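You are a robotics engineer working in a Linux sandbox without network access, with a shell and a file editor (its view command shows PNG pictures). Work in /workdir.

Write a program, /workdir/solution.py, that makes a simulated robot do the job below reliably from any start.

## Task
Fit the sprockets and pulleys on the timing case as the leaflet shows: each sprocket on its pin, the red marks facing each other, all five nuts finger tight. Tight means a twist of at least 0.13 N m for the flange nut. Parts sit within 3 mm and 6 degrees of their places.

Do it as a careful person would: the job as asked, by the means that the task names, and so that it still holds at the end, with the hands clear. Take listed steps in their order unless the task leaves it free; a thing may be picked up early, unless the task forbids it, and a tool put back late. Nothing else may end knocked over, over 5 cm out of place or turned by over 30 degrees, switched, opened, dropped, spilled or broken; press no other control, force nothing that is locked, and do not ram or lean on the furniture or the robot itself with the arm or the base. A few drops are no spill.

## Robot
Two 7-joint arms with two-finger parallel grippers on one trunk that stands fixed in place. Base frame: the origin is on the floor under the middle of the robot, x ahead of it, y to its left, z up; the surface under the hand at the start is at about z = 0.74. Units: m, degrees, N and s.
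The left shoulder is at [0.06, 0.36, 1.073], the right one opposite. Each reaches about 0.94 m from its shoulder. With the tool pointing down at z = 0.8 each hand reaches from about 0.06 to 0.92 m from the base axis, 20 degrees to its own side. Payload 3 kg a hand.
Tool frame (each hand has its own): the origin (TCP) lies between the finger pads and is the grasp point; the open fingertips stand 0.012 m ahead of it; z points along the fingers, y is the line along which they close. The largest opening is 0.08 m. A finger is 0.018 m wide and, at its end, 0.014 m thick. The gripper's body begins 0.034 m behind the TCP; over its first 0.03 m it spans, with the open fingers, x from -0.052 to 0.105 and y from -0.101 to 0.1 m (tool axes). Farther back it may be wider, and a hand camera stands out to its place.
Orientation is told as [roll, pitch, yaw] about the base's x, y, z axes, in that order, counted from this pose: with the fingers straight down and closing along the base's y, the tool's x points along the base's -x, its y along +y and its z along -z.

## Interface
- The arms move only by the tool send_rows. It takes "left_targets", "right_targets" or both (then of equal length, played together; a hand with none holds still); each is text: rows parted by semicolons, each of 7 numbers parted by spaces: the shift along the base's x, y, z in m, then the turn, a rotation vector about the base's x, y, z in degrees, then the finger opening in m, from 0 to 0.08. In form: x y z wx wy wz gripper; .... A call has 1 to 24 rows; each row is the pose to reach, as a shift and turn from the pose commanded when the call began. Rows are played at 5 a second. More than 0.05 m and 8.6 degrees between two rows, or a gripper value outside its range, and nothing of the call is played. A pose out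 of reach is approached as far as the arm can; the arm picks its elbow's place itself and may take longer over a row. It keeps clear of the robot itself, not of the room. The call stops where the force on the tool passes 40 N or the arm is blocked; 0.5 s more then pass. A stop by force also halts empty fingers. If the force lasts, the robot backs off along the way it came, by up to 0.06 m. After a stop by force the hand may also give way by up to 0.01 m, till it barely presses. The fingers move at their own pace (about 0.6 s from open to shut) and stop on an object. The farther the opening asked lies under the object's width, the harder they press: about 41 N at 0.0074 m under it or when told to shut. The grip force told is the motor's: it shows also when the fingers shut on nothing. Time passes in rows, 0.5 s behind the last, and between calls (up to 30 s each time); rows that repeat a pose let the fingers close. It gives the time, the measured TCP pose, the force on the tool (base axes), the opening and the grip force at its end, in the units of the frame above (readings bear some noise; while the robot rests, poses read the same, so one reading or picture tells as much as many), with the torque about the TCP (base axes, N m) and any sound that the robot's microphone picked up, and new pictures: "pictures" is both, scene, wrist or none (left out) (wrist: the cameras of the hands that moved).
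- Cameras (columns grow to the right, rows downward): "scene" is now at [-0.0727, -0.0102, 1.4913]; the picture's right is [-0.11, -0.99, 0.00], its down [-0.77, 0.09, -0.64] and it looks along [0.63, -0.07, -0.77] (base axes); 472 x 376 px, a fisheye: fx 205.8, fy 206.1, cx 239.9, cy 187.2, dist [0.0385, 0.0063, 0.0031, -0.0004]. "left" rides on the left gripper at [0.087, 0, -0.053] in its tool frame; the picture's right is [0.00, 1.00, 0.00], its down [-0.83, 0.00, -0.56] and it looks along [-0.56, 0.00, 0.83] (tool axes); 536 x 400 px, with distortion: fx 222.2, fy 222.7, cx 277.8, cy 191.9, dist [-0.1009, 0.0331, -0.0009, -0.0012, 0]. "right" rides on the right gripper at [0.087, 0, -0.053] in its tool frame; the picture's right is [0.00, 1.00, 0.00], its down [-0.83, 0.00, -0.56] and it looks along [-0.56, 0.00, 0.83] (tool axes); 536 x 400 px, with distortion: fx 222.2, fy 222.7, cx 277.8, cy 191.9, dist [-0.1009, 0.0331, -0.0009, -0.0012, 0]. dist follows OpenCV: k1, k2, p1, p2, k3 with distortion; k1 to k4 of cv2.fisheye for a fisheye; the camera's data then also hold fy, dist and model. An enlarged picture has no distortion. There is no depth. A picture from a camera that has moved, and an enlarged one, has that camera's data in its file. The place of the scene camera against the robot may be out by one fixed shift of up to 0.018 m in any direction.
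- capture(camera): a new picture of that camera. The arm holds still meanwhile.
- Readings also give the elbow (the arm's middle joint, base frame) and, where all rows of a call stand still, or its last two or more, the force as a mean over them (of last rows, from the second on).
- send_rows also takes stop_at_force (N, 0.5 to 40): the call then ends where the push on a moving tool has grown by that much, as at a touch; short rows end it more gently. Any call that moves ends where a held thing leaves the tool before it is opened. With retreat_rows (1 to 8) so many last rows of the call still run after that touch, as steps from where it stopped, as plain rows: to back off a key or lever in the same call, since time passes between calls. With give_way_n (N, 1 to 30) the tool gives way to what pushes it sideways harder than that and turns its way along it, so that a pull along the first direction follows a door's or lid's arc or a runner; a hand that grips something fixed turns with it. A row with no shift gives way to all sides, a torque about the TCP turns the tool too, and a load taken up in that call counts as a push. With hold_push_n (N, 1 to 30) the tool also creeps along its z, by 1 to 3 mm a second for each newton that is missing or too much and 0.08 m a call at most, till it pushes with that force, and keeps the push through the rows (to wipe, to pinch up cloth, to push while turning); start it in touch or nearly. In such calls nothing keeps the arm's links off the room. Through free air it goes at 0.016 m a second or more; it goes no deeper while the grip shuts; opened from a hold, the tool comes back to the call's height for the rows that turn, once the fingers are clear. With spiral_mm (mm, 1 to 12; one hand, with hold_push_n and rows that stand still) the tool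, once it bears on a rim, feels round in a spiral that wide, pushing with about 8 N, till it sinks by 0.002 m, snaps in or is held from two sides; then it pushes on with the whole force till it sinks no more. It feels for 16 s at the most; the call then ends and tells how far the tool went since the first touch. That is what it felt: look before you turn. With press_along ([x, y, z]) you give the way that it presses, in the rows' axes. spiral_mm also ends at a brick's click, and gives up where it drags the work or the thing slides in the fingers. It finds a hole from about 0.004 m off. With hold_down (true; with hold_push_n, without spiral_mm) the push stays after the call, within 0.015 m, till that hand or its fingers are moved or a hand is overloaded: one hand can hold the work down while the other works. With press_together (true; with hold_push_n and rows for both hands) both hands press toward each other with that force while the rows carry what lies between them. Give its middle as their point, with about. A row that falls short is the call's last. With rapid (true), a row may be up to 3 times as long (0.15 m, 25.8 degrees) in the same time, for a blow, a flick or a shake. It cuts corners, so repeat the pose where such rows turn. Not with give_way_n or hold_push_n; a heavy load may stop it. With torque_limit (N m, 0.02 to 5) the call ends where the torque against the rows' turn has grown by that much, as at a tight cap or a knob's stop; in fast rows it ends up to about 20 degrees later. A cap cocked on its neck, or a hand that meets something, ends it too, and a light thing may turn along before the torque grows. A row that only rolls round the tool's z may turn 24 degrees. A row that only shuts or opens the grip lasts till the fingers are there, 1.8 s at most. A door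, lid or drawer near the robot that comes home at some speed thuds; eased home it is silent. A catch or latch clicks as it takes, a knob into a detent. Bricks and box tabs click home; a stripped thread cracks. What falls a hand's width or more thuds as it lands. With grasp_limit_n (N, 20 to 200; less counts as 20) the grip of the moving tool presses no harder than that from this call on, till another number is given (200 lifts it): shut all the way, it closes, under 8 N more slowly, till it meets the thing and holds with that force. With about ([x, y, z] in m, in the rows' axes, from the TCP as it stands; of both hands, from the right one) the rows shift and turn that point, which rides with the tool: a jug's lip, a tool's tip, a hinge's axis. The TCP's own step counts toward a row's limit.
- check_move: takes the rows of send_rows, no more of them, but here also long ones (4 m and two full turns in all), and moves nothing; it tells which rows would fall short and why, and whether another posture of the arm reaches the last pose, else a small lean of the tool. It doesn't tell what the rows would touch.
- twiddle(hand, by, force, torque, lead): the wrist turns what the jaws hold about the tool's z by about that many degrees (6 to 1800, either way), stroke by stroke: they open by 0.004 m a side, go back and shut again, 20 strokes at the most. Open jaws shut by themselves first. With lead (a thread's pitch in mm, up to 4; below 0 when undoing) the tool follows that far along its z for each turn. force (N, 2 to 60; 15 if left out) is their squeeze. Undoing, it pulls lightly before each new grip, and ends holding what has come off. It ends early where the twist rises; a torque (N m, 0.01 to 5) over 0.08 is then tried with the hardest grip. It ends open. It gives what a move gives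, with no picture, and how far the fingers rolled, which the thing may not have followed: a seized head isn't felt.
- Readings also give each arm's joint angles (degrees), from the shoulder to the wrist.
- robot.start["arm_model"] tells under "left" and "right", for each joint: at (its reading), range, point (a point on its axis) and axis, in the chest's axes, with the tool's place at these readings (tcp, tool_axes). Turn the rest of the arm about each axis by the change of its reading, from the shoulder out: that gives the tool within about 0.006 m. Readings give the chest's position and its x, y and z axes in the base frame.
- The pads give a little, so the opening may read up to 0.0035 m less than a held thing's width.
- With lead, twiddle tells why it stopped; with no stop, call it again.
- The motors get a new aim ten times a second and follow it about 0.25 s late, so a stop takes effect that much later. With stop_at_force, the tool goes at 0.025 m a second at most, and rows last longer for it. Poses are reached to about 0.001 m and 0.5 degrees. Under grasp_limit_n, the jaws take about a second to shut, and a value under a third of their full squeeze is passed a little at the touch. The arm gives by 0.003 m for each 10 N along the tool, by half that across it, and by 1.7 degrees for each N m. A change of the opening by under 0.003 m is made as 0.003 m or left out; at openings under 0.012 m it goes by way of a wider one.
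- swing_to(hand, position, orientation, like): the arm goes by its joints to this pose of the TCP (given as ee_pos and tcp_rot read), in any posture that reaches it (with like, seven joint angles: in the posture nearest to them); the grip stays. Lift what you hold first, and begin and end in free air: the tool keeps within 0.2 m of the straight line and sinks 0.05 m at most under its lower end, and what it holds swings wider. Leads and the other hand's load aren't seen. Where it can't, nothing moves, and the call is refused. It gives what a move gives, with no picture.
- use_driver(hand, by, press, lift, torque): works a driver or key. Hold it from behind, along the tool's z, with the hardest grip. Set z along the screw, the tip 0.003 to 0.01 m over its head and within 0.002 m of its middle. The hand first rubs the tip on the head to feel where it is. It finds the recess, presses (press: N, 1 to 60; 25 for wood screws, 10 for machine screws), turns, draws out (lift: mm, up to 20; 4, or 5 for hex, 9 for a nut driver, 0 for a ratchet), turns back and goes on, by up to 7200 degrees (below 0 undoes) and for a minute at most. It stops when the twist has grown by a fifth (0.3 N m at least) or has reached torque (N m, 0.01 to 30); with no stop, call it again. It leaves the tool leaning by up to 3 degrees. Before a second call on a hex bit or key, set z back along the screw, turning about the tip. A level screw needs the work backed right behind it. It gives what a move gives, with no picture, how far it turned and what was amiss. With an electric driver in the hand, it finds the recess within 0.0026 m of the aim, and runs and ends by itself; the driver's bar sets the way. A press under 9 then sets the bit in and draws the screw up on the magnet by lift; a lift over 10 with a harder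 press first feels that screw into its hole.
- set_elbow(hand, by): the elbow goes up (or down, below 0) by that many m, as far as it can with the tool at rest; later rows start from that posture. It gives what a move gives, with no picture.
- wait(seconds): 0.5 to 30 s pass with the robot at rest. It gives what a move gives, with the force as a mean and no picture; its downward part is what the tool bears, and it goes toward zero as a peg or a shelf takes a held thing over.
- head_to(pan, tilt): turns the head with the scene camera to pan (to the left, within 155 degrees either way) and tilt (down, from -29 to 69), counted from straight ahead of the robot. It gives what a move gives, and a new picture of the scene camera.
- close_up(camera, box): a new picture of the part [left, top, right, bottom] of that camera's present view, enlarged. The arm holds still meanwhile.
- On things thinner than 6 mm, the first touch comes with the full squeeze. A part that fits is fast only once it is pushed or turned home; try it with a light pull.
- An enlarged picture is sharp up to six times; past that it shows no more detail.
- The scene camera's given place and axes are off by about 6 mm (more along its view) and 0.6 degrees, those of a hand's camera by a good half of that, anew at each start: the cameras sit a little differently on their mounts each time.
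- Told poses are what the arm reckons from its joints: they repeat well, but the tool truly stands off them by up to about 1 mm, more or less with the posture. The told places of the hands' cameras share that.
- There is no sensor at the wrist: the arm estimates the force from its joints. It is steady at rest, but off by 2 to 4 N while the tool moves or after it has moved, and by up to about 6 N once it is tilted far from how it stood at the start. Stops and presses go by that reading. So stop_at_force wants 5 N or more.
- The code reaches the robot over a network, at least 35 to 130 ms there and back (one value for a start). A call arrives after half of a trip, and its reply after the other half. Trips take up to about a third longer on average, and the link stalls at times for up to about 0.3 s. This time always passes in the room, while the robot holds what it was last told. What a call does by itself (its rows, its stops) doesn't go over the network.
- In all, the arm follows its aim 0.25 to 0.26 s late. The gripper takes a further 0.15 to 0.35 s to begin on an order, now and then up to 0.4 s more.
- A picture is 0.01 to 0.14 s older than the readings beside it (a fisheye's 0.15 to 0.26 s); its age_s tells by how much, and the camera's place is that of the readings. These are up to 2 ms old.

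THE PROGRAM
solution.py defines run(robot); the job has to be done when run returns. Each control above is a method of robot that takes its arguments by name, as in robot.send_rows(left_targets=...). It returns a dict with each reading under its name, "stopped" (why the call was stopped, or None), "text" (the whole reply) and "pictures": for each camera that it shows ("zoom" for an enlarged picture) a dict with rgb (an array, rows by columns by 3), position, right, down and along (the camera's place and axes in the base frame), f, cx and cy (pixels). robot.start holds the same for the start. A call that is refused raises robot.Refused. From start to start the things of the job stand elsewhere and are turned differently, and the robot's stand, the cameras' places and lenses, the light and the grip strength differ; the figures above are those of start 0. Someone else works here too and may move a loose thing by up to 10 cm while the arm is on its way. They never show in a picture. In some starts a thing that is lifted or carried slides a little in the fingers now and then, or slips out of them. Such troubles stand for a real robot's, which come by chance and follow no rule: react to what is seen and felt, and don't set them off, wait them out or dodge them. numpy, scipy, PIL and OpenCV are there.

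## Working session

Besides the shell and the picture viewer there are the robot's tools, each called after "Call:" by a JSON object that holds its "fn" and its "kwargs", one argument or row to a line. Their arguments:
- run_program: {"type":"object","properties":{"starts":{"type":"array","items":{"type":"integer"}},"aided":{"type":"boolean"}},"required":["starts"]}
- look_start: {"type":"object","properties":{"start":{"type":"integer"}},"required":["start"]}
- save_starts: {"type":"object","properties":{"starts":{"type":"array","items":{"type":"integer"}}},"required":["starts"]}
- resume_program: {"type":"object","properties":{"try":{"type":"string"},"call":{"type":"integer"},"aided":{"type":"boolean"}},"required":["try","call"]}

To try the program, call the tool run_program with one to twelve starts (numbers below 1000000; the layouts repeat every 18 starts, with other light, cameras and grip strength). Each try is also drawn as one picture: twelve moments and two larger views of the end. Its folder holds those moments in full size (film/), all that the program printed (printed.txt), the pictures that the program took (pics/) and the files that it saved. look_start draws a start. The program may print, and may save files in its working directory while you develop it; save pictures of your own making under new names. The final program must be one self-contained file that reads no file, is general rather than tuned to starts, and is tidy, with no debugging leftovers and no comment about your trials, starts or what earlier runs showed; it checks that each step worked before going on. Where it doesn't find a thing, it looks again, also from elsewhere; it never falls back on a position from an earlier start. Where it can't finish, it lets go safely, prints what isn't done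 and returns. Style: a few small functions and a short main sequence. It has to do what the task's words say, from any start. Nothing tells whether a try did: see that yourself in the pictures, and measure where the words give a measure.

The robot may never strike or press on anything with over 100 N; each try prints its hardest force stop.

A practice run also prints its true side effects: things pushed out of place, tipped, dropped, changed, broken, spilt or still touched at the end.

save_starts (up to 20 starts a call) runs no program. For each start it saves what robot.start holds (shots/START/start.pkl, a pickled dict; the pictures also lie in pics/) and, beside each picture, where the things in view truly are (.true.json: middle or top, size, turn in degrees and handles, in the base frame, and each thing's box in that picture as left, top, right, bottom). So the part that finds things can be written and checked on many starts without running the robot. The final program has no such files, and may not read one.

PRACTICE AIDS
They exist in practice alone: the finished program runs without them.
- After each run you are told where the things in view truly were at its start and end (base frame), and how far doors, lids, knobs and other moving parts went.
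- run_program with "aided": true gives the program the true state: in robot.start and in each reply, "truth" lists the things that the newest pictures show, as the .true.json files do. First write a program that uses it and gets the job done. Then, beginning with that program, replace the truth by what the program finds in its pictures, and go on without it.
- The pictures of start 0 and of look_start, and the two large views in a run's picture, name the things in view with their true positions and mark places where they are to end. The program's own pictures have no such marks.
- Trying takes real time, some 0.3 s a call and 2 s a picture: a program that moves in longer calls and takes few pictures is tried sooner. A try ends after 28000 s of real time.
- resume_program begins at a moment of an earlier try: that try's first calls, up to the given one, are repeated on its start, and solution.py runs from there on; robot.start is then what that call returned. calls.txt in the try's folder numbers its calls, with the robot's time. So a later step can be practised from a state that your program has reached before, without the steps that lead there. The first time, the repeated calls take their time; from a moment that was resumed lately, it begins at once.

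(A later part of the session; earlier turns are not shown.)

```bash
cd /workdir; sed -n 1,520p solution.py
```

```text
"""Fit the pins, sprockets, washers, guide, pulleys and nuts on the timing case.

Lengths are in mm and angles in degrees. A pose is [x, y, z, yaw, tilt]: a part's pose is that of
the middle of its underside, a hand's that of its TCP (tilt 0: fingers straight down).
"""
from collections import namedtuple
from contextlib import suppress
from functools import cached_property
from itertools import product
from operator import itemgetter

import cv2
import numpy as np
from scipy.optimize import least_squares
from scipy.spatial.transform import Rotation

# ------------------------------------------------------------------ the parts and their places

# A turned body: profile is [(radius, height), ...]; a hollow one is cut out of those before it.
Solid = namedtuple('Solid', 'profile x y hollow hexagon drawn', defaults=(0, 0, False, False, True))
# The fingers close on this width when the hand is turned against the part by turn, or whole periods more.
# Where there is room, they come down opened by spare more than that.
Side = namedtuple('Side', 'width turn period spare', defaults=(0, 10, 9))
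# sides, tips: where to grip, and how high the fingertips stand over the underside; the usual ones first.
# key: the solid that shows how the part is turned. look: its rings seen from above, at the height level.
# lie: the pose of its solids against the spot that it stands on.
Kind = namedtuple('Kind', 'name radius height sides tips solids key level look lie', defaults=[(0, 0, 0, 0, 0)])
Seat = namedtuple('Seat', 'kind where pose entry')
Part = namedtuple('Part', 'kind pose')


def bore(radius, height, chamfer, x=0):
    wide = radius + chamfer
    return Solid([(radius, 0), (radius, height - chamfer), (wide, height)], x, hollow=True)


def disc(radius, bottom, top, chamfer):
    return Solid([(radius, bottom), (radius, top - chamfer), (radius - chamfer, top)])


def pulley(name, colour):
    solids = [disc(28, 1.5, 24.5, 0.6), Solid([(19, 23.3), (19, 24.5)], hollow=True), disc(12, 0, 26, 0.5),
              bore(7.2, 26, 1)]
    look = [(colour, 13, 18, .6), ('round', 11.4, 12.6, .2), ('round', 18.4, 19.6, .2), (colour, 22, 27, -.6)]
    return Kind(name, 28, 26, [Side(56)], (12,), solids, None, 24, look)


PIN = Kind('drive pin', 4, 24, [Side(8)], (13.5, 9), [Solid([(4, 1.5), (4, 22.5), (3, 24)])], None, 9,
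           [('speck', 0, 5, 1.3), ('wood', 5, 12, -1.5)])
CAM = Kind('cam sprocket', 52, 30, [Side(46, spare=6)], (15.5,),
           [Solid([(50, 0), (50, 21.5)], drawn=False), Solid([(45.3, 13), (45.3, 21.5)], hollow=True),
            disc(23, 13, 30, 0.6), bore(7.2, 30, 0.5), bore(4.35, 30, 0, x=16)], -1, 21.5,
           [('round', 44.7, 45.9, .5), ('edge', 48, 52, .35), ('grey', 0, 45, .2), ('edge', 56, 60, -.3)])
WASHER = Kind('sprocket washer', 18, 5, [Side(36)], (-1,), [disc(18, 0.5, 5, 0.6), bore(5.4, 5, 0.8)], None, 19,
              [('round', 17, 18.5, .6), ('round', 5, 6.5, .25), ('grey', 8, 16, .2), ('edge', 9, 15, -.4),
               ('light', 8, 16, -.2)])
CRANK = Kind('crank sprocket', 26, 26, [Side(52)], (12,),
             [Solid([(24.5, 0), (24.5, 26)], drawn=False), bore(7.2, 26, 0.5), bore(3.3, 26, 0, x=15.5)], -1, 26,
             [('round', 6.6, 7.8, .3), ('edge', 23, 26, .45), ('grey', 9, 22, .2), ('edge', 10, 20, -.3),
              ('light', 0, 6, -.15), ('light', 10, 20, .15)])
GUIDE = Kind('belt guide', 28, 4, [Side(56)], (-1,), [disc(28, 0.5, 4, 0.6), bore(5.4, 4, 0.9)], None, 18,
             [('gold', 8, 26, .6), ('round', 27, 28.5, .4)])
TENSIONER = pulley('tensioner pulley', 'blue')
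IDLER = pulley('idler pulley', 'orange')
NUT = Kind('flange nut', 11, 13, [Side(17, 30, 60), Side(17, 0, 2.5)], (4.5, 7.5),
           [Solid([(11, 0), (11, 2.4)]), Solid([(8, 2.4), (8, 12.6)], hexagon=True), bore(5.2, 12.6, 0.6)], 1, 9,
           [('gold', 6, 10, 1), ('gold', 15, 19, -1)])
KINDS, DISCS, KEYED = (CAM, IDLER, TENSIONER, GUIDE, WASHER, CRANK, NUT, PIN), (WASHER, GUIDE), (CAM, CRANK)

LYING_PIN = PIN._replace(radius=12, height=8, sides=[Side(8, 0, 180), Side(24, 90, 180)], tips=(0.8,),
                         solids=[Solid([(3, 0), (4, 1.5), (4, 22.5), (3, 24)])], lie=(-12, 0, 4, 0, 90))
LYING_NUT = NUT._replace(radius=12, height=22, sides=[Side(21, 0, 180)], tips=(2.5,), key=None,
                         lie=(-1, 0, 11.2, 0, 106))
UPTURNED_NUT = NUT._replace(sides=[Side(22)], tips=(3,), lie=(0, 0, 12.6, 0, 180))
FALLEN = (LYING_PIN, LYING_NUT, UPTURNED_NUT)

# The case's frame: on the table between the two cam studs, with y pointing away from the crank.
PLATE, RIM, HUB, DISH, REST = 16, 20, 28, 41, 14
Stud = namedtuple('Stud', 'name x y hub shank tip rim')
FAR, NEAR, CRANK_STUD, TENSIONER_STUD, IDLER_STUD = STUDS = (
    Stud('far cam', 57, 0, 24, 55, 73, 60), Stud('near cam', -57, 0, 24, 55, 73, 60),
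    Stud('crank', 0, -225, 22, 51, 68, 42), Stud('tensioner', -66, -117, 14, 51, 64, 38),
    Stud('idler', 66, -130, 14, 51, 64, 38))
BOLTS = ((0, 74), (0, -282), (126, -81), (-128, -81))
CASE = [solid._replace(x=s.x, y=s.y) for s in STUDS for solid in (
    disc(s.hub, PLATE, HUB, 0.6),
    Solid([(7, HUB), (7, s.shank), (4.9, s.shank + 3), (4.9, s.tip - 1.8), (4, s.tip)]))]
CASE += [Solid([(4.15, PLATE), (4.15, HUB - 0.6), (4.75, HUB)], x, hollow=True) for x in (41, -41)]


def on_stud(kind, stud, height, yaw=0):
    return Seat(kind, stud.name, (stud.x, stud.y, height, yaw, 0), stud.tip)


SEATS = (Seat(PIN, FAR.name, (41, 0, PLATE, 0, 0), HUB), Seat(PIN, NEAR.name, (-41, 0, PLATE, 180, 0), HUB),
         on_stud(CAM, FAR, HUB, 180), on_stud(CAM, NEAR, HUB, 0),
         on_stud(WASHER, FAR, 58), on_stud(WASHER, NEAR, 58),
         on_stud(CRANK, CRANK_STUD, HUB, -90), on_stud(GUIDE, CRANK_STUD, 54),
         on_stud(TENSIONER, TENSIONER_STUD, HUB), on_stud(IDLER, IDLER_STUD, HUB),
         on_stud(NUT, FAR, 63), on_stud(NUT, NEAR, 63), on_stud(NUT, CRANK_STUD, 58),
         on_stud(NUT, TENSIONER_STUD, 54), on_stud(NUT, IDLER_STUD, 54))

TABLE = 740                  # rough height of the table; the cameras measure it
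TRAVEL, OVERVIEW = 865, 1090  # heights of the TCP that clear the studs, and everything
TALL, LEAFLET_LEAN = 275, 0.26
PITCH, TWIST = 1.5, 0.25     # the nuts' thread, and the torque in N m that they get


class Trouble(Exception):
    """A step did not go as planned."""


class OutOfReach(Trouble):
    """An arm fell short of a pose."""


# ------------------------------------------------------------------ geometry

FINGERS_DOWN, NOTHING = np.diag([-1., 1, -1, 1]), np.zeros((0, 3))


def rigid(rotation, position):
    matrix = np.eye(4)
    matrix[:3, :3], matrix[:3, 3] = rotation, position
    return matrix


def frame(pose):
    return rigid(Rotation.from_euler('ZY', pose[3:5], degrees=True).as_matrix(), pose[:3])


def tool_frame(pose):
    return frame(pose) @ FINGERS_DOWN


def apply(matrix, points):
    return np.asarray(points, float) @ matrix[:3, :3].T + matrix[:3, 3]


def motion(start, goal):
    """The shift and the rotation vector that take one frame to another."""
    turn = Rotation.from_matrix(goal[:3, :3] @ start[:3, :3].T)
    return np.r_[goal[:3, 3] - start[:3, 3], turn.as_rotvec(degrees=True)]


def chain(pose, local):
    """The pose that is given as local in the level frame of pose."""
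    return np.r_[apply(frame([*pose[:4], 0]), local[:3]), pose[3] + local[3], local[4]]


def at_height(pose, z):
    return np.r_[pose[:2], z, pose[3:]]


def wrap(angle):
    return (angle + 180) % 360 - 180


def steps(start, goal, stride):
    """Poses along the straight way from start to goal, at most stride and 7.5 degrees apart."""
    way = goal - start
    count = int(max(np.linalg.norm(way[:3]) / stride, np.hypot(*way[3:]) / 7.5)) + 1
    return [*np.linspace(start, goal, count + 1)[1:]]


def circle(x, y, radius, z, spacing=3):
    a = np.linspace(0, 2 * np.pi, max(8, int(6.3 * radius / spacing)), endpoint=False)
    return np.c_[x + radius * np.cos(a), y + radius * np.sin(a), np.full(len(a), z)]


def border(corners, spacing):
    """Points along a closed polygon."""
    return np.vstack([np.linspace(a, b, int(np.linalg.norm(b - a) / spacing) + 1, endpoint=False)
                      for a, b in zip(corners, np.roll(corners, -1, 0))])


def level(points, z):
    return np.c_[points, np.full(len(points), z)]


def hull(points):
    return cv2.convexHull(np.float32(points[:, :2]))[:, 0]


def depth_in(polygon, point):
    return cv2.pointPolygonTest(polygon, (float(point[0]), float(point[1])), True)


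def spread(points, count):
    """The first few of the points that lie well apart from each other."""
    chosen = []
    for point in points:
        if len(chosen) < count and all(np.hypot(*(point - other)[:2]) > 80 for other in chosen):
            chosen.append(point)
    return chosen


def swell(solid, angle):
    """How much farther than its profile a solid reaches in that direction."""
    return 1 / np.cos((angle + np.pi / 6) % (np.pi / 3) - np.pi / 6) if solid.hexagon else np.ones_like(angle)


def inside(solids, points):
    within = np.zeros(points.shape[:-1], bool)
    for s in solids:
        radii, heights = np.transpose(s.profile)
        x, y, z, skin = points[..., 0] - s.x, points[..., 1] - s.y, points[..., 2], -0.1 if s.hollow else 0.1
        here = np.hypot(x, y) < np.interp(z, heights, radii) * swell(s, np.arctan2(y, x)) - 2 * skin
        here &= (z > heights[0] + skin) & (z < heights[-1] - skin)
        within = within & ~here if s.hollow else within | here
    return within


def outline(solids, eye):
    """Points and tangents along those edges of the solids that can be seen from eye."""
    lines = []
    for s in (s for s in solids if s.drawn):
        for radius, z in s.profile:
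            a = np.linspace(0, 2 * np.pi, 6 * max(4, int(radius / 2)) + 1)
            r = radius * swell(s, a)
            lines.append(np.c_[s.x + r * np.cos(a), s.y + r * np.sin(a), np.full(len(a), z)])
        for (r0, z0), (r1, z1) in zip(s.profile, s.profile[1:]):
            if r0 == r1 and not s.hollow and not s.hexagon:
                bearing, away = np.arctan2(eye[1] - s.y, eye[0] - s.x), np.hypot(eye[1] - s.y, eye[0] - s.x)
                for a in bearing + np.arccos(min(1, r0 / away)) * np.array([-1, 1]):
                    x, y = s.x + r0 * np.cos(a), s.y + r0 * np.sin(a)
                    lines.append(np.linspace((x, y, z0), (x, y, z1), int(z1 - z0) + 1))
    points = np.vstack([(line[1:] + line[:-1]) / 2 for line in lines])
    tangents = np.vstack([np.diff(line, axis=0) for line in lines])
    rays = (eye - points) / np.linalg.norm(eye - points, axis=1, keepdims=True)
    seen = ~inside(solids, points[:, None] + rays[:, None] * np.geomspace(0.3, 60, 30)[:, None]).any(1)
    return points[seen], tangents[seen]


# ------------------------------------------------------------------ pictures

CELL = 1.25                  # side of a pixel in the maps of the table
MAP_X, MAP_Y = np.arange(240, 1010, CELL), np.arange(-740, 700, CELL)


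def ramp(value, zero, one):
    return np.clip((value - zero) / (one - zero), 0, 1).astype(np.float32)


def gradient(image, blur):
    image = cv2.GaussianBlur(16 * np.sqrt(image + 4), (0, 0), blur)
    slope = 1j * cv2.Sobel(image, -1, 0, 1, scale=1 / 8)
    slope.real = cv2.Sobel(image, -1, 1, 0, scale=1 / 8)
    return slope


def edge_field(slope):
    """Complex: the size (0 to 1) tells how clear an edge is, the angle is twice that of its normal."""
    energy = np.einsum('ijk,ijk->ij', slope, slope) / 3
    return (energy / (np.abs(energy) + 6)).astype(np.complex64)


def tint(image):
    """Redness, blueness and brightness, as logarithms."""
    red, green, blue = cv2.split(np.log(cv2.GaussianBlur(image, (0, 0), 0.8) + 6))
    return np.dstack([red - green, blue - green, green])


def colour_layers(image, table_tint):
    """How much each cell of a map looks like each material; its colours are counted from the table's."""
    red, blue, light = cv2.split(tint(image) - table_tint)
    return dict(
        light=light, pale=light + 3 * red, gold=ramp(blue, -.3, -.5) * ramp(red, .6, .5), blue=ramp(blue, .18, .35),
        orange=ramp(red, .38, .55), wood=ramp(red, .18, .25),
        table=ramp(red, .14, .08) * ramp(abs(blue), .16, .1) * ramp(light, -1.1, -.8),
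        grey=ramp(red, .02, .08) * ramp(red, .3, .22) * ramp(blue, -.03, .02) * ramp(blue, .25, .18))


def ring_mean(layer, inner, outer):
    """The mean over a ring about each cell of a map; of an edge field, how well it runs along the ring."""
    n = int(outer / CELL) + 1
    y, x = np.mgrid[-n:n + 1, -n:n + 1] * CELL
    ring = ramp(np.hypot(x, y) - inner, -.6, .6) * ramp(outer - np.hypot(x, y), -.6, .6)
    ring, twice = ring / ring.sum(), 2 * np.arctan2(y, x)
    if np.iscomplexobj(layer):
        return cv2.filter2D(layer.real, -1, ring * np.cos(twice)) + cv2.filter2D(layer.imag, -1, ring * np.sin(twice))
    return cv2.filter2D(layer, -1, ring)


def specks(light):
    """How much darker each cell is than the darkest 40 mm line through it."""
    darkest = np.inf
    for angle in np.radians(range(0, 180, 12)):
        x, y = np.round(16 * np.array([np.cos(angle), np.sin(angle)])).astype(int).tolist()
        stroke = cv2.line(np.zeros((33, 33), np.uint8), (16 - x, 16 - y), (16 + x, 16 + y), 1)
        darkest = np.minimum(darkest, cv2.morphologyEx(light, cv2.MORPH_CLOSE, stroke))
    return darkest - light


def map_points(cells):
    """Base x and y of map cells that are given as (column, row)."""
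    return np.reshape(cells, (-1, 2))[:, ::-1] * CELL + (MAP_X[0], MAP_Y[0])


def map_cells(points):
    return np.int32(np.round((points[..., :2] - (MAP_X[0], MAP_Y[0])) / CELL))[..., ::-1]


def peaks(score, floor):
    rows, columns = np.nonzero((score >= cv2.dilate(score, np.ones((15, 15), np.uint8))) & (score > floor))
    return sorted(zip(score[rows, columns], map(tuple, map_points(np.c_[columns, rows]))), reverse=True)


def told_camera(picture):
    axes = np.transpose([picture[axis] for axis in ('right', 'down', 'along')])
    return rigid(axes, 1000 * np.array(picture['position']))


class View:
    """An enlarged picture from a hand's camera, with the tool's place when it was taken."""

    def __init__(self, hand, picture):
        self.hand = hand
        self.image = np.asarray(picture['rgb'], np.float32)
        self.lens = np.array([[picture['f'], 0, picture['cx']], [0, picture['f'], picture['cy']], [0, 0, 1]])
        self.tool = told_camera(picture) @ np.linalg.inv(hand.told_mount)

    @property
    def camera(self):
        return self.tool @ self.hand.mount

    @cached_property
    def slope(self):
        return gradient(self.image, 1)

    @cached_property
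    def edges(self):
        field = edge_field(self.slope)
        return cv2.GaussianBlur(field.real, (0, 0), 1.2) + 1j * cv2.GaussianBlur(field.imag, (0, 0), 1.2)

    def pixels(self, model, points):
        """Where points show, for a model whose frame is given in the camera's."""
        rays = apply(model, points) @ self.lens.T
        return rays[:, :2] / np.maximum(rays[:, 2:], 1)

    def trace(self, solids, model):
        """A model's edge points within the picture, their pixels and their normals there."""
        points, tangents = outline(solids, np.linalg.inv(model)[:3, 3])
        at = self.pixels(model, points)
        along = self.pixels(model, points + 0.01 * tangents) - at
        normals = along[:, ::-1] * (-1, 1) / (np.linalg.norm(along, axis=1, keepdims=True) + 1e-12)
        shown = np.all((at > 3) & (at < np.subtract(self.image.shape[1::-1], 4)), axis=1)
        return points[shown], at[shown], normals[shown]

    def agreement(self, at, normals):
        """How well edges at these pixels (the last axis but one) match the picture's."""
        at = np.clip(np.round(at).astype(int), 0, np.subtract(self.image.shape[1::-1], 1))
        return (self.edges[at[..., 1], at[..., 0]] * (normals[:, 0] - 1j * normals[:, 1]) ** 2).real.sum(-1)

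    def match(self, solids, model, window, search):
        """Pair a model's edge points with the picture's edges, after a search that many mm across and up."""
        points, at, normals = self.trace(solids, model)
        if len(points) < 10:
            return points, at, normals, np.zeros(len(points))
        if search.any():
            spans = np.int32(search * self.lens[0, 0] / np.linalg.norm(apply(model, points.mean(0))) / 2)
            shifts = 2 * np.array(list(product(*(range(-span, span + 1) for span in spans))))
            telling = normals ** 2 @ (search > 0) > 0.25
            scores = [self.agreement(at[telling] + batch[:, None], normals[telling])
                      for batch in np.array_split(shifts, len(shifts) // 200 + 1)]
            at = at + shifts[np.concatenate(scores).argmax()]
        steps = np.arange(-window, window + 0.01, 0.25)
        across = np.float32(at[:, None] + normals[:, None] * steps[:, None])
        x, y = (cv2.remap(part.astype(np.float32), across[..., 0], across[..., 1], cv2.INTER_CUBIC)
                for part in (self.slope.real, self.slope.imag))
        nx, ny = normals.T[..., None, None]
        step = np.linalg.norm(x * nx + y * ny, axis=2) - np.linalg.norm(x * ny - y * nx, axis=2)
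        crest = np.zeros_like(step)
        crest[:, 1:-1] = np.maximum(step[:, 1:-1], 0) * (step[:, 1:-1] >= np.maximum(step[:, 2:], step[:, :-2]))
        best = (np.sqrt(crest) * np.exp(-(steps / window) ** 2)).argmax(1)
        strength = crest[np.arange(len(best)), best]
        return points, at + normals * steps[best, None], normals, (strength > 2.5) * np.sqrt(strength / (strength + 8))

    def from_above(self, z=TABLE):
        """The picture as a map of the plane at height z, and which cells of it are seen."""
        model = np.linalg.inv(self.camera) @ np.c_[[0, CELL, 0, 0], [CELL, 0, 0, 0], [MAP_X[0], MAP_Y[0], z, 1]]
        image, seen = (cv2.warpPerspective(layer, self.lens @ model[:3], (len(MAP_Y), len(MAP_X)),
                                           flags=cv2.INTER_LINEAR | cv2.WARP_INVERSE_MAP, borderMode=edge)
                       for layer, edge in ((self.image, cv2.BORDER_REPLICATE),
                                           (np.ones_like(self.image[..., 0]), cv2.BORDER_CONSTANT)))
        return image, seen > 0.99


class Chart:
    """A view laid flat on the table, as maps of edges and of colours. These are large: keep one at a time."""

    def __init__(self, view):
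        image, seen = view.from_above()
        field = edge_field(gradient(image, 0.7))
        self.eye, self.layers = view.camera[:3, 3], colour_layers(image, view.hand.table_tint)
        self.layers.update(seen=np.float32(seen), round=field, edge=np.abs(field), speck=specks(self.layers['light']))
        for layer in self.layers.values():
            layer *= seen

    def scale(self, z):
        """How much a plane at height z is enlarged about the spot under the camera."""
        return (self.eye[2] - TABLE) / (self.eye[2] - z)

    def ring(self, name, inner, outer, z):
        return ring_mean(self.layers[name], inner * self.scale(z), outer * self.scale(z))

    def likeness(self, kind, z):
        return sum(weight * self.ring(name, inner, outer, z) for name, inner, outer, weight in kind.look)

    def lifted(self, xy, z):
        """The point at height z that shows at xy."""
        return self.eye + (np.r_[xy, TABLE] - self.eye) / self.scale(z)


def align(views, solids, place, guess, doubt, search=(0, 0)):
    """Adjust guess until the solids' edges lie on those in the views.

    place(values, view) gives the model's frame in the camera's; doubt tells how far off each value
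    may be (0: not at all). Returns the values and the share of the edges that were found.
    """
    guess, doubt = np.array(guess, float), np.array(doubt, float)
    values, free = guess.copy(), doubt > 0

    def misfit(trial):
        values[free] = trial
        gaps = np.concatenate([((view.pixels(place(values, view), points) - found) * normals).sum(1) * weight
                               for view, (points, found, normals, weight) in zip(views, pairs)])
        bounded = window / 3 * np.arctan(3 * gaps / window)
        return np.r_[bounded * np.sqrt(60 * len(views) / (len(gaps) + 1)), (values - guess)[free] / doubt[free]]

    for window, shift in ((6, 1), (5, 0.3), (3, 0), (2, 0), (1.5, 0)):
        pairs = [view.match(solids, place(values, view), window, shift * np.array(search)) for view in views]
        values[free] = least_squares(misfit, values[free], max_nfev=15).x
    found = np.concatenate([weight for *_, weight in pairs]) > 0
    return values, found.sum() / max(len(found), 20)


def best_turn(views, key, place, pose, turns):
    """The pose after that one of the turns which lays the key's edges best on those in the views."""
    return max((pose + (0, 0, 0, turn, 0) for turn in turns),
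               key=lambda p: sum(view.agreement(*view.trace([key], place(p, view))[1:]) for view in views))


def recognise(views, guess, doubt, search):
    """Align a part that is near guess, whichever way its key is turned. Returns the share, and the part.

    The yaw of a leaning part is the way it leans, so its key is left out.
    """
    kind, pose = guess
    key = None if kind.key is None else kind.solids[kind.key]
    plain = [s for s in kind.solids if s is not key]

    def place(values, view):
        return np.linalg.inv(view.camera) @ frame(values) @ frame(kind.lie)

    if key is None or pose[4]:
        pose, share = align(views, plain, place, pose, doubt, search)
    else:
        pose, _ = align(views, plain, place, pose, np.multiply(doubt, (1, 1, 1, 0, 1)), search)
        pose = best_turn(views, key, place, pose, range(0, 60 if key.hexagon else 360, 3))
        pose, share = align(views, kind.solids, place, pose, doubt)
    return share, Part(kind, pose)


def best_fit(views, guesses, doubt, search):
    """The best of the guesses once aligned, and its share. A middling one is tried again from close by."""
    share, part = max((recognise(views, guess, doubt, search) for guess in guesses), key=itemgetter(0))
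    for nudge in np.random.default_rng(0).normal(0, 0.25, (16, 5)) * doubt:
        if 0.3 < share < 0.6:
            retry = recognise(views, part._replace(pose=part.pose + nudge), doubt, (0, 0))
            share, part = max((share, part), retry, key=itemgetter(0))
    return share, part


def leanings(parts):
    """The ways in which these parts may be propped up at one edge."""
    return [Part(kind, pose + (0, 0, kind.radius * abs(np.sin(np.radians(lean))), turn, lean))
            for kind, pose in parts for lean in (-36, -22, -10, 10, 22, 36)
            for turn in ((0,) if kind in (LYING_PIN, LYING_NUT) else range(0, 180, 45))]


def in_hand(grasp, view):
    return np.linalg.inv(grasp_frame(grasp) @ view.hand.mount)


# A grasp is the hand's pose against a part: [ahead, aside, up] in the hand's heading, then its turn and tilt.

def holding(pose, grasp):
    """The pose of a hand that has this grasp of a part at pose; it leans with the part as far as it can."""
    position = apply(frame(pose) @ frame([0, 0, 0, grasp[3], 0]), grasp[:3])
    return np.r_[position, pose[3] + grasp[3], grasp[4] + pose[4] * np.cos(np.radians(grasp[3]))]


def grasp_frame(grasp):
    return tool_frame(holding(np.zeros(5), grasp))


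def finger_grasp(tips, tilt, offset, aside=0):
    """The grasp with the lowest corner of the fingers tips over the underside, and well on the part's axis."""
    sin, cos = np.sin(np.radians(tilt)), np.cos(np.radians(tilt))
    inset = min(9, 1 + 2 * cos / (abs(sin) + 1e-9))
    ahead = 12 * sin - np.sign(tilt) * (9 * cos - inset) + offset
    return np.array([ahead, aside, tips + 12 * cos + 9 * abs(sin), 0, tilt])


# ------------------------------------------------------------------ the hands

UPPER_ARM, FOREARM, WRIST_OFFSET, WRIST = 327, 393, 88, 207
ELBOW_UP = [-32, -39, 0, 152, 0, 67, -32]  # the joint angles of a parked arm


def hand_boxes(opening):
    """The hand as boxes in the tool's frame, for y > 0: least and greatest x, y and z. Fingers first."""
    y = opening / 2
    return np.array([(-9, 9, y, y + 14.5, -5, 12), (-9.5, 9.5, y + 2, y + 21, -13, -5),
                     (-10.5, 10.5, y + 6, y + 27, -34, -13), (-26, 26, 0, 103, -130, -34),
                     (-52, -26, 0, 19, -82, -44), (78, 98, 0, 20, -66, -48), (26, 112, 0, 20, -95, -64),
                     (-75, 50, 0, 75, -280, -112)], float)
```

```bash
cd /workdir; sed -n 520,930p solution.py
```

```text
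def clearance(pose, opening, obstacles):
    """The least distance, up to 20 mm, from a hand at pose to the obstacles' points."""
    near = obstacles[np.hypot(*(obstacles[:, :2] - pose[:2]).T) < 140 + 4 * abs(pose[4])]
    points, boxes = apply(np.linalg.inv(tool_frame(pose)), near)[:, None], hand_boxes(opening)
    points[..., 1] = abs(points[..., 1])
    gaps = np.maximum(np.maximum(boxes[:, ::2] - points, points - boxes[:, 1::2]), 0)
    return np.sqrt((gaps ** 2).sum(2).min(initial=400))


def lowest_point(pose):
    """The height of the lowest corner of the hand, leaving out the fingers."""
    corners = [(x, 0, box[5]) for box in hand_boxes(0)[3:] for x in box[:2]]
    return apply(tool_frame(pose), corners)[:, 2].min()


class Hand:
    """One arm with its gripper and camera."""

    def __init__(self, robot, side):
        self.robot, self.side = robot, side
        model, self.picture = robot.start['arm_model'][side], robot.start['pictures'][side]
        self.shoulder = 1000 * np.add(robot.start['chest position'], model['point'][0])
        self.wrist_sense = np.sign(model['axis'][6][2])
        self.wrist_range = np.sort(self.wrist_sense * np.array(model['range'][6]))
        self.read(robot.start)
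        self.aim, self.jaws = self.tool, 80
        self.mount = self.told_mount = np.linalg.inv(self.tool) @ told_camera(self.picture)
        self.table_tint = self.case = self.load = None

    def read(self, reply):
        position, angles = 1000 * np.array(reply[self.side + '_ee_pos']), reply[self.side + '_tcp_rot']
        self.tool = rigid(Rotation.from_euler('xyz', angles, degrees=True).as_matrix(), position) @ FINGERS_DOWN
        self.joints = reply[self.side + '_joint angles']
        wound = self.bearing(position) + self.wrist_sense * self.joints[6]
        self.pose = np.r_[position, wound + wrap(angles[2] - wound), angles[1]]
        self.opening, self.force = 1000 * reply[self.side + '_opening'], np.linalg.norm(reply[self.side + '_force'])
        return reply['stopped']

    def fingertips(self):
        return apply(self.tool, [(0, sign * (self.opening / 2 + 7), 12) for sign in (-1, 1)])

    def bearing(self, position):
        return np.degrees(np.arctan2(position[1] - self.shoulder[1], position[0] - self.shoulder[0]))

    def slack(self, pose):
        """How far inside the arm's reach a pose is; below 0 where the arm or the wrist can't take it."""
        tool = tool_frame(pose)
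        inward = apply(np.linalg.inv(tool), self.shoulder)[:2]
        arm = apply(tool, np.r_[WRIST_OFFSET * inward / np.linalg.norm(inward), -WRIST]) - self.shoulder
        span, out = np.linalg.norm(arm), np.hypot(*arm[:2])
        cosine = (FOREARM ** 2 + span ** 2 - UPPER_ARM ** 2) / (2 * FOREARM * span)
        forearm = np.arctan2(-arm[2], out) + np.arccos(min(cosine, 1))
        bend = np.degrees(np.arctan2(-tool[2, 2], tool[:2, 2] @ arm[:2] / out) - forearm)
        least, most = self.wrist_range + self.bearing(pose)
        return UPPER_ARM + FOREARM - 3 - span if bend > -13 and least + 20 < pose[3] < most - 20 else -1

    def play(self, poses, **options):
        """Send the hand through these poses. Returns why it stopped early, if it did."""
        frames = [tool_frame(pose) for pose in poses]
        rows = [motion(self.aim, f) / (1000, 1000, 1000, 1, 1, 1) for f in frames]
        rows[:1] = np.linspace(0, rows[0], int(np.linalg.norm(rows[0][3:]) / 8.5) + 2)[1:]
        text = '; '.join(' '.join(f'{value:.5f}' for value in (*row, self.jaws / 1000)) for row in rows)
        stopped = self.read(self.robot.send_rows(**{self.side + '_targets': text}, **options))
        arrived = np.all(np.linalg.norm(motion(self.tool, frames[-1]).reshape(2, 3), axis=1) < (3, 1.5))
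        self.aim = frames[-1] if arrived and not stopped and 'hold_push_n' not in options else self.tool
        return stopped

    def move(self, goal, stride=40, rest=0, **options):
        """Go straight to goal and rest there for some rows. Returns why it stopped early, if it did."""
        poses = steps(self.pose, goal, stride) + [goal] * rest
        for first in range(0, len(poses), 20):
            stopped = self.play(poses[first:first + 20], **options)
            if stopped:
                return stopped
        return None

    def go(self, goal, **options):
        """A move through free air, which has to arrive."""
        for _ in range(3):
            stopped = self.move(goal, **options)
            if stopped or self.force > 14:
                raise Trouble(f'the {self.side} hand was stopped: {stopped or "it bears on something"}')
            if np.linalg.norm(self.pose[:3] - goal[:3]) < 3:
                return
        raise OutOfReach(f'the {self.side} hand does not reach')

    def settle(self, goal):
        """Go to goal, and trim away what the hand stays off it."""
        for _ in range(3):
            self.go(goal, rest=3)
            error = self.pose - goal
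            self.aim = rigid(self.aim[:3, :3], (self.aim[:3, 3] + self.pose[:3]) / 2)
            if abs(error[3:]).max() > 0.6:
                self.aim[:3, :3] = self.tool[:3, :3]
            elif np.hypot(*error[:2]) < 0.5:
                break

    def swing(self, goal):
        """Go to goal by the joints, into a posture with the elbow straight up."""
        self.read(self.robot.swing_to(hand=self.side, position=list(goal[:3] / 1000), orientation=[0, goal[4], goal[3]],
                                      like=ELBOW_UP))
        self.aim = self.tool

    def set_jaws(self, opening):
        self.jaws, row = opening, f'0 0 0 0 0 0 {opening / 1000:.4f}'
        return self.read(self.robot.send_rows(**{self.side + '_targets': f'{row}; {row}'}))

    def twiddle(self):
        """Turn a nut on by two turns, or until it is tight."""
        self.read(self.robot.twiddle(hand=self.side, by=720, force=45, torque=TWIST, lead=PITCH))
        self.aim, self.jaws = self.tool, self.opening

    def look(self, point=None, radius=0):
        """A picture of what lies within radius of point; without one, of all that the fingers leave free."""
        box = np.array([114, 0, 442, 245])
        if point is not None:
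            x, y, z = apply(np.linalg.inv(self.tool @ self.mount), point)
            scale = self.picture['f'] / max(z, 30)
            shrink = 1 + self.picture['dist'][0] * min((x * x + y * y) / z ** 2, 1)
            size = np.array(self.picture['rgb'].shape[1::-1])
            half = np.minimum(np.array([1.34, 1]) * max(radius * scale, 40), size / 2)
            middle = (self.picture['cx'], self.picture['cy']) + np.array([x, y]) * scale * shrink
            middle = np.clip(middle, half, size - half)
            box = np.r_[middle - half, middle + half]
        reply = self.robot.close_up(camera=self.side, box=[int(edge) for edge in box])
        return View(self, reply['pictures']['zoom'])


# ------------------------------------------------------------------ what stands on the table

def find_case(views):
    """The case's rough pose, from the rings of its five hubs."""
    rings = {s.hub: -1 for s in STUDS}
    for image, seen in (view.from_above(TABLE + HUB) for view in views):
        field = edge_field(gradient(image, 0.7)) * seen
        rings = {hub: np.maximum(ring, ring_mean(field, hub - 1, hub + .3)) for hub, ring in rings.items()}
    anchors = peaks(rings[FAR.hub], 0.1)[:12]
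    rings = {hub: cv2.dilate(ring, np.ones((7, 7), np.uint8)) for hub, ring in rings.items()}

    def score(pose):
        cells = map_cells(apply(frame(pose), [(s.x, s.y, 0) for s in STUDS]))
        cells = np.clip(cells, 0, (len(MAP_Y) - 1, len(MAP_X) - 1))
        return np.mean([rings[s.hub][row, column] for s, (column, row) in zip(STUDS, cells)])

    poses = [chain([*xy, TABLE, yaw], (-FAR.x, -FAR.y, 0, 0, 0)) for _, xy in anchors for yaw in range(-180, 180)]
    best = max(poses, key=score, default=None)
    return best if best is not None and score(best) > 0.6 else None


def regions(mask, least_area):
    """The convex outlines of a map's larger patches."""
    mask = cv2.morphologyEx(np.uint8(mask), cv2.MORPH_CLOSE, np.ones((5, 5), np.uint8))
    outlines = [hull(map_points(c)) for c in cv2.findContours(mask, cv2.RETR_EXTERNAL, cv2.CHAIN_APPROX_SIMPLE)[0]]
    return [polygon for polygon in outlines if cv2.contourArea(polygon) > least_area]


def footprint(polygon):
    """The rectangle that a thing covers whose straight front edge is that of the polygon."""
    points = level(border(polygon, 4), 0)
    turns = [frame([0, 0, 0, yaw, 0]) for yaw in np.arange(-20, 20, 0.25)]
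    depths = [(points @ turn[:3, :3])[:, 0] for turn in turns]
    turn = turns[np.argmax([np.exp((depth.min() - depth) / 4).sum() for depth in depths])]
    depth, across, _ = (points @ turn[:3, :3]).T
    front, across = depth.min(), across[depth < depth.min() + 60]
    return hull(apply(turn, list(product((front, front + 200), (across.min(), across.max()), (0,)))))


def column_points(x, y, radius, top, inner):
    rings = [circle(x, y, r, top) for r in np.linspace(radius, inner, int((radius - inner) / 8) + 2)]
    return np.vstack(rings + [circle(x, y, radius, top - 8)])


RIM_POINTS = np.vstack([circle(s.x, s.y, s.rim, 0, spacing=8) for s in STUDS])


class Bench:
    """What is known of the case, the loose parts and the other things on the table."""

    def __init__(self):
        self.case, self.fitted, self.loose = None, [], []
        self.misses, self.fumbles = [], NOTHING  # parts that were not where they seemed, and where fingers failed
        self.top, self.tall, self.wood, self.walls = None, [], NOTHING, NOTHING

    @property
    def rim(self):
        return hull(apply(frame(self.case), RIM_POINTS))

    def in_dish(self, point):
        """Whether point is over the dish of a fitted cam sprocket."""
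        return any(24 < np.hypot(*(point[:2] - chain(self.case, seat.pose)[:2])) < 48
                   for seat in self.fitted if seat.kind is CAM)

    def floor(self, point):
        return self.case[2] + (DISH if self.in_dish(point) else PLATE * (depth_in(self.rim, point) > 0))

    def columns(self, without=None):
        """All round things, as (x, y, radius, top, inner radius)."""
        fixed = [(s.x, s.y, radius, top, 0) for s in STUDS for radius, top in ((s.hub, HUB), (7, s.shank), (5, s.tip))]
        fixed += [(x, y, radius, top, 0) for x, y in BOLTS for radius, top in ((13, 7), (9, 14))]
        fixed = np.array(fixed, float)
        fixed[:, (0, 1, 3)] = apply(frame(self.case), fixed[:, (0, 1, 3)])
        columns = list(fixed)
        fitted = [Part(seat.kind, chain(self.case, seat.pose)) for seat in self.fitted]
        for kind, pose in fitted + [part for part in self.loose if part is not without]:
            tiers = ((52, 21.5, 45), (45, 13, 23), (23, 30, 0)) if kind is CAM else ((kind.radius, kind.height, 0),)
            columns += [(*pose[:2], radius, pose[2] + top, inner) for radius, top, inner in tiers]
        return columns

    def obstacles(self, without=None):
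        """Points on everything that the hand must not touch, apart from the part without and its rest."""
        rim, wood = self.rim, self.wood
        if without is not None and without.kind in DISCS and without.pose[2] > self.case[2] + 4:
            wood = wood[np.hypot(*(wood[:, :2] - without.pose[:2]).T) > 65]
        plate = [(x, y, self.case[2] + PLATE) for x, y in product(*map(np.arange, rim.min(0), rim.max(0), (12, 12)))
                 if depth_in(rim, (x, y)) > 0]
        return np.vstack([self.walls, self.fumbles, wood, plate, level(border(rim, 3), self.case[2] + RIM)]
                         + [column_points(*column) for column in self.columns(without)])

    def map_furniture(self, views):
        """Find the table top, the pale leaflet, the orange can and the low wooden rests."""
        least, wanted = np.inf, itemgetter('table', 'pale', 'orange', 'wood')
        for view in views:
            image, seen = view.from_above()
            least = np.minimum(least, np.where(seen, wanted(colour_layers(image, view.hand.table_tint)), np.inf))
        table, pale, orange, wood = np.where(least < np.inf, least, 0)
        self.top = max(regions(cv2.erode(table, np.ones((5, 5))) > 0.5, 0), key=cv2.contourArea)
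        pale *= cv2.fillConvexPoly(np.zeros_like(pale), map_cells(self.top), 1)
        cv2.fillConvexPoly(pale, map_cells(self.rim), 0)
        cv2.polylines(pale, [map_cells(self.rim)], True, 0, 40)
        leaflets = [footprint(polygon) for polygon in sorted(regions(pale > 0.3, 16000), key=cv2.contourArea)[-1:]]
        cans = [hull(np.vstack([polygon, polygon + (80, 0)])) for polygon in regions(orange > 0.5, 2500)]
        self.tall = leaflets + cans
        self.walls = np.vstack([NOTHING] + [
            level(border(polygon, 8) + (lean * height, 0), self.case[2] + height)
            for polygons, lean in ((leaflets, LEAFLET_LEAN), (cans, 0))
            for polygon, height in product(polygons, range(0, TALL + 1, 11))])
        rests = [polygon for polygon in regions(wood > 0.5, 1500) if cv2.contourArea(polygon) < 16000]
        self.wood = np.vstack([NOTHING] + [level(border(polygon, 3), self.case[2] + 16) for polygon in rests])

    def wanted(self, kind):
        return sum(seat.kind is kind and seat not in self.fitted for seat in SEATS)

    def sightings(self, chart):
        """(kind, score, point, eye) wherever a chart shows something like a part that is still wanted."""
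        cv2.fillConvexPoly(chart.layers['table'], map_cells(self.rim), 1)
        for kind in filter(self.wanted, KINDS):
            z, reach = self.case[2] + kind.level, max(kind.radius + 3, 10)
            score = chart.likeness(kind, z) * ramp(chart.ring('table', reach + 2, reach + 16, z), .05, .25)
            for value, xy in peaks(score * ramp(chart.ring('seen', 0, reach, z), .85, 1), 0.4):
                on_plate = depth_in(self.rim, chart.lifted(xy, z + PLATE)) > 0
                yield kind, value, chart.lifted(xy, z + PLATE * on_plate), chart.eye
            for value, xy in peaks(chart.likeness(kind, z + DISH), 0.45) if kind in (WASHER, NUT) else ():
                if self.in_dish(chart.lifted(xy, z + DISH)):
                    yield kind, value + 0.1, chart.lifted(xy, z + DISH), chart.eye

    def doubt(self, kind, point, eye):
        """How much speaks against a sighting: it is off the table, on or behind a sizeable thing, or it misled."""
        x, y, radius, top, _ = np.transpose(self.columns())
        start = 0.04 if point[2] > self.case[2] + DISH else -0.03
        sight = point + np.linspace(start, 0.25, 60)[:, None, None] * (eye - point)
        telling = (sight[..., 2] < top) & (radius > 0.75 * kind.radius)
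        gap = (np.hypot(sight[..., 0] - x, sight[..., 1] - y) - radius)[telling].min(initial=99)
        screened = any(depth_in(polygon, spot) > -3 for polygon in self.tall for spot in (point, sight[-1, 0]))
        barred = gap < 1 or depth_in(self.top, point) < 8 or screened
        misses = sum(k is kind and np.hypot(*(pose[:2] - point[:2])) < 12 for k, pose in self.misses)
        return 9 if barred else 0.45 * ramp(gap, 12, 6) + 0.25 * misses

    def find_parts(self, views):
        """Take the best sightings of each kind, as many as are still to be fitted; large parts first."""
        self.loose, sightings = [], [sighting for view in views for sighting in self.sightings(Chart(view))]
        for kind in KINDS:
            for _ in range(self.wanted(kind)):
                rated = [(value - self.doubt(kind, point, eye), tuple(point)) for k, value, point, eye in sightings
                         if k is kind and all(np.hypot(*(point - p.pose[:3])[:2]) > 16 for p in self.loose)]
                value, point = max(rated, default=(0, None))
                if value > 0.35:
                    self.loose.append(Part(kind, np.r_[point[:2], self.heights(kind, np.array(point))[0], 0, 0]))

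    def heights(self, kind, point):
        """The heights at which a loose part may lie there, the likelier first."""
        if self.in_dish(point):
            return self.case[2] + np.array([DISH, DISH + 7])
        depth = depth_in(self.rim, point)
        ups = [PLATE] * (depth > 0) + [REST] * (depth <= 0 and kind in DISCS) + [0] * (depth < 15)
        return self.case[2] + np.array(ups + [PLATE] * (-15 < depth <= 0))

    def postures(self, part):
        """The ways in which a part that was sighted there may stand or lie."""
        return [Part(kind, np.r_[part.pose[:2], z, yaw, 0])
                for kind in KINDS + FALLEN if kind.name == part.kind.name for z in self.heights(kind, part.pose)
                for yaw in range(0, 180 if kind is LYING_PIN else 360 if kind is LYING_NUT else 1, 30)]

    def free_spots(self):
        """A few clear places on the table; first those that both arms reach with ease."""
        obstacles = self.obstacles()
        rated = [(min(np.hypot(*(obstacles[:, :2] - (x, y)).T).min(), depth_in(self.top, (x, y)), 110)
                  - 0.06 * abs(y) - 0.06 * abs(x - 480), x, y)
                 for x, y in product(range(390, 640, 20), range(-400, 401, 20))]
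        return spread([np.array([x, y, self.case[2], 0, 0]) for _, x, y in sorted(rated, reverse=True)], 4)

    def ways_out(self, part):
        """Poses a little way from a part, first those with the most room. A lying pin goes along its axis."""
        obstacles = self.obstacles(part)
        obstacles = obstacles[obstacles[:, 2] > self.floor(part.pose) + 2]
        turns = range(0, 360, 180 if part.kind is LYING_PIN else 45)
        goals = [chain(part.pose, (25 * np.cos(a), 25 * np.sin(a), 0, 0, 0)) for a in np.radians(turns)]
        return sorted(goals, key=lambda goal: -np.hypot(*(obstacles - goal[:3]).T[:2]).min())[:3]

    def hidden(self, part, eye, obstacles):
        """How much of a part's height the obstacles hide from eye."""
        x, y, z = eye - part.pose[:3]
        toward = frame([*part.pose[:3], np.degrees(np.arctan2(y, x)), 0])
        along, aside, up = (apply(np.linalg.inv(toward), obstacles) - (part.kind.radius, 0, 0)).T
        between = (along > 0) & (along < np.hypot(x, y)) & (abs(aside) < part.kind.radius + 3)
        return (up - along * z / np.hypot(x, y))[between].max(initial=0)

    def route(self, hand, goal):
        """Waypoints to goal that keep within the arm's reach, and go round the front of the tall things."""
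        start, front = hand.pose, self.walls[:, 0].min(initial=750) - 150
        room = min(clearance(start, 80, self.walls), clearance(goal, 80, self.walls), 12) - 1

        def faults(stops):
            poses = [pose for a, b in zip([start] + stops, stops + [goal]) for pose in steps(a, b, 25)]
            return sum((hand.slack(pose) < 0) + 5 * (clearance(pose, 80, self.walls) < room) for pose in poses)

        routes = ([], [np.r_[start[:3], goal[3:]]], [np.r_[goal[:3], start[3:]]],
                  [np.r_[min(pose[0], front), pose[1:4], 0] for pose in (start, goal)])
        return min(routes, key=faults) if faults([]) else []

    def viewpoints(self, hand, part, yaw):
        """Poses, well apart, from which a hand's camera sees a part; near that yaw if it can be."""
        obstacles, height, rated = self.obstacles(part), TRAVEL - part.pose[2], []
        for turn, tilt in product(range(-180, 181, 30), (0, -20, -35)):
            pose = chain(np.r_[part.pose[:3], yaw + turn], (height * np.tan(np.radians(tilt)), 0, height, 0, tilt))
            if hand.slack(pose) > 0 and clearance(pose, 80, self.walls) > 12:
                eye = (tool_frame(pose) @ hand.mount)[:3, 3]
                rated.append((self.hidden(part, eye, obstacles) + abs(turn) / 30 + abs(tilt) / 5, *eye[:2], *pose))
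        return [row[2:] for row in spread(np.array(sorted(rated)).reshape(-1, 8)[:, 1:], 3)]


# ------------------------------------------------------------------ choosing a grasp

# take and put are the grasps at the start and at the end; the fingers open by spare beyond the side's width.
Grip = namedtuple('Grip', 'side spare take put')
# seat is None where the part only goes to a better place on the table.
Plan = namedtuple('Plan', 'hand part grip goal seat')
TURNS = np.arange(-540, 541, 2.5)
# Stances of the hand, as (tilt, offset, aside). Where it stands aside, one finger sweeps the part to the other.
OFFSETS = (0, 4, -4, 6.5, -6.5)
AWKWARD = [*product((0,), OFFSETS), *product((-12, -22, -30, 22, 35, 46), (0,))]
STRETCHED = [(-30, -4), (-36, -4)]
CRAMPED = list(product((-4, -32, -34), (4, -4), (0, 28, -28)))


def carrying_grips(kind, all_tips, stances):
    """Grips that keep the part level. A disc is let fall the last bit, to keep the hand off the table."""
    grips = []
    for side, tips, stance in product(kind.sides, all_tips, stances):
        fall = (5 if stance[0] >= -30 else 10) * (kind in DISCS)
        take, put = finger_grasp(tips, *stance), finger_grasp(tips + fall, *stance[:2])
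        grips += [Grip(side, spare, take, put) for spare in (side.spare, 4)]
    return grips


def tipping_grips(kind):
    """Grips that take a fallen part with the hand leaning one way and set it down leaning the other."""
    grips = []
    for start, end in ((-31, 53), (50, -34)) if kind is LYING_PIN else ((-31, 45), (45, -31)):
        take = finger_grasp(kind.tips[0], start, 4.5 * np.sign(start) * (kind is LYING_PIN))
        middle = apply(frame([0, 0, 0, 0, end - start]), (0, 0, kind.height / 2) - take[:3])
        put = np.r_[-middle[:2], max(kind.radius - middle[2], finger_grasp(0.5, end, 0)[2]), 0, end]
        side = Side(kind.sides[0].width, 180 * (start < 0), 360) if kind is LYING_NUT else kind.sides[0]
        grips.append(Grip(side, 7, take, put))
    return grips


def dragging_grips(kind):
    """Shut fingertips on the top of a part."""
    grasps = [finger_grasp(kind.height, 0, offset) for offset in OFFSETS]
    return [Grip(Side(0), 0, grasp, grasp) for grasp in grasps]


def merits(hand, pose, grasp, side, spare, obstacles, floor):
    """How good each of the TURNS of a grasp is for a part at pose."""
    values = np.full(len(TURNS), -np.inf)
    follows = (TURNS % 180 == 0) | (abs(pose[4]) < 6 or side.width == 0)
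    for i in np.flatnonzero(((TURNS - side.turn) % side.period == 0) & follows):
        at = holding(pose, grasp + (0, 0, 0, TURNS[i], 0))
        slack = hand.slack(at) if abs(at[3] - hand.bearing(at)) < 220 else -1
        if slack > 0 and lowest_point(at) > floor + 3:
            room = min(clearance(at, side.width + spare + 2 * aside, obstacles) for aside in {0, abs(grasp[1])})
            if room > 0.7:
                values[i] = 2 * min(room, 5) + room / 10 + min(slack, 25) / 5 - abs(at[3] - hand.bearing(at)) / 50
    return values


def best_plan(bench, hands, part, goal, seat, grips):
    """The best way to take a part with one of the grips, and to put it at goal; None if there is none."""
    kind, obstacles, best, best_merit = part.kind, bench.obstacles(part), None, -np.inf
    for hand, grip in product(hands, grips):
        take = merits(hand, part.pose, grip.take, grip.side, grip.spare, obstacles, bench.case[2])
        if take.max() == -np.inf:
            continue
        side = Side(grip.side.width, 0, 360 if seat and kind is PIN else 10)
        put = merits(hand, goal, grip.put, side, min(grip.spare + 1, 5), obstacles, bench.case[2])
        merit = take[:, None] + put - abs(goal[3] + TURNS - part.pose[3] - TURNS[:, None]) / 200
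        merit += grip.spare / 2 - abs(grip.take) @ (1 / 4, 1 / 10, 0, 0, 1 / 8) + 4 * (grip.side is kind.sides[0])
        if seat and kind in KEYED or grip.side.width == 0:
            merit[(TURNS - TURNS[:, None]) % 360 != 0] = -np.inf
        elif kind in FALLEN and grip.take[4] == grip.put[4]:  # lay it so that it is easy to tip up
```

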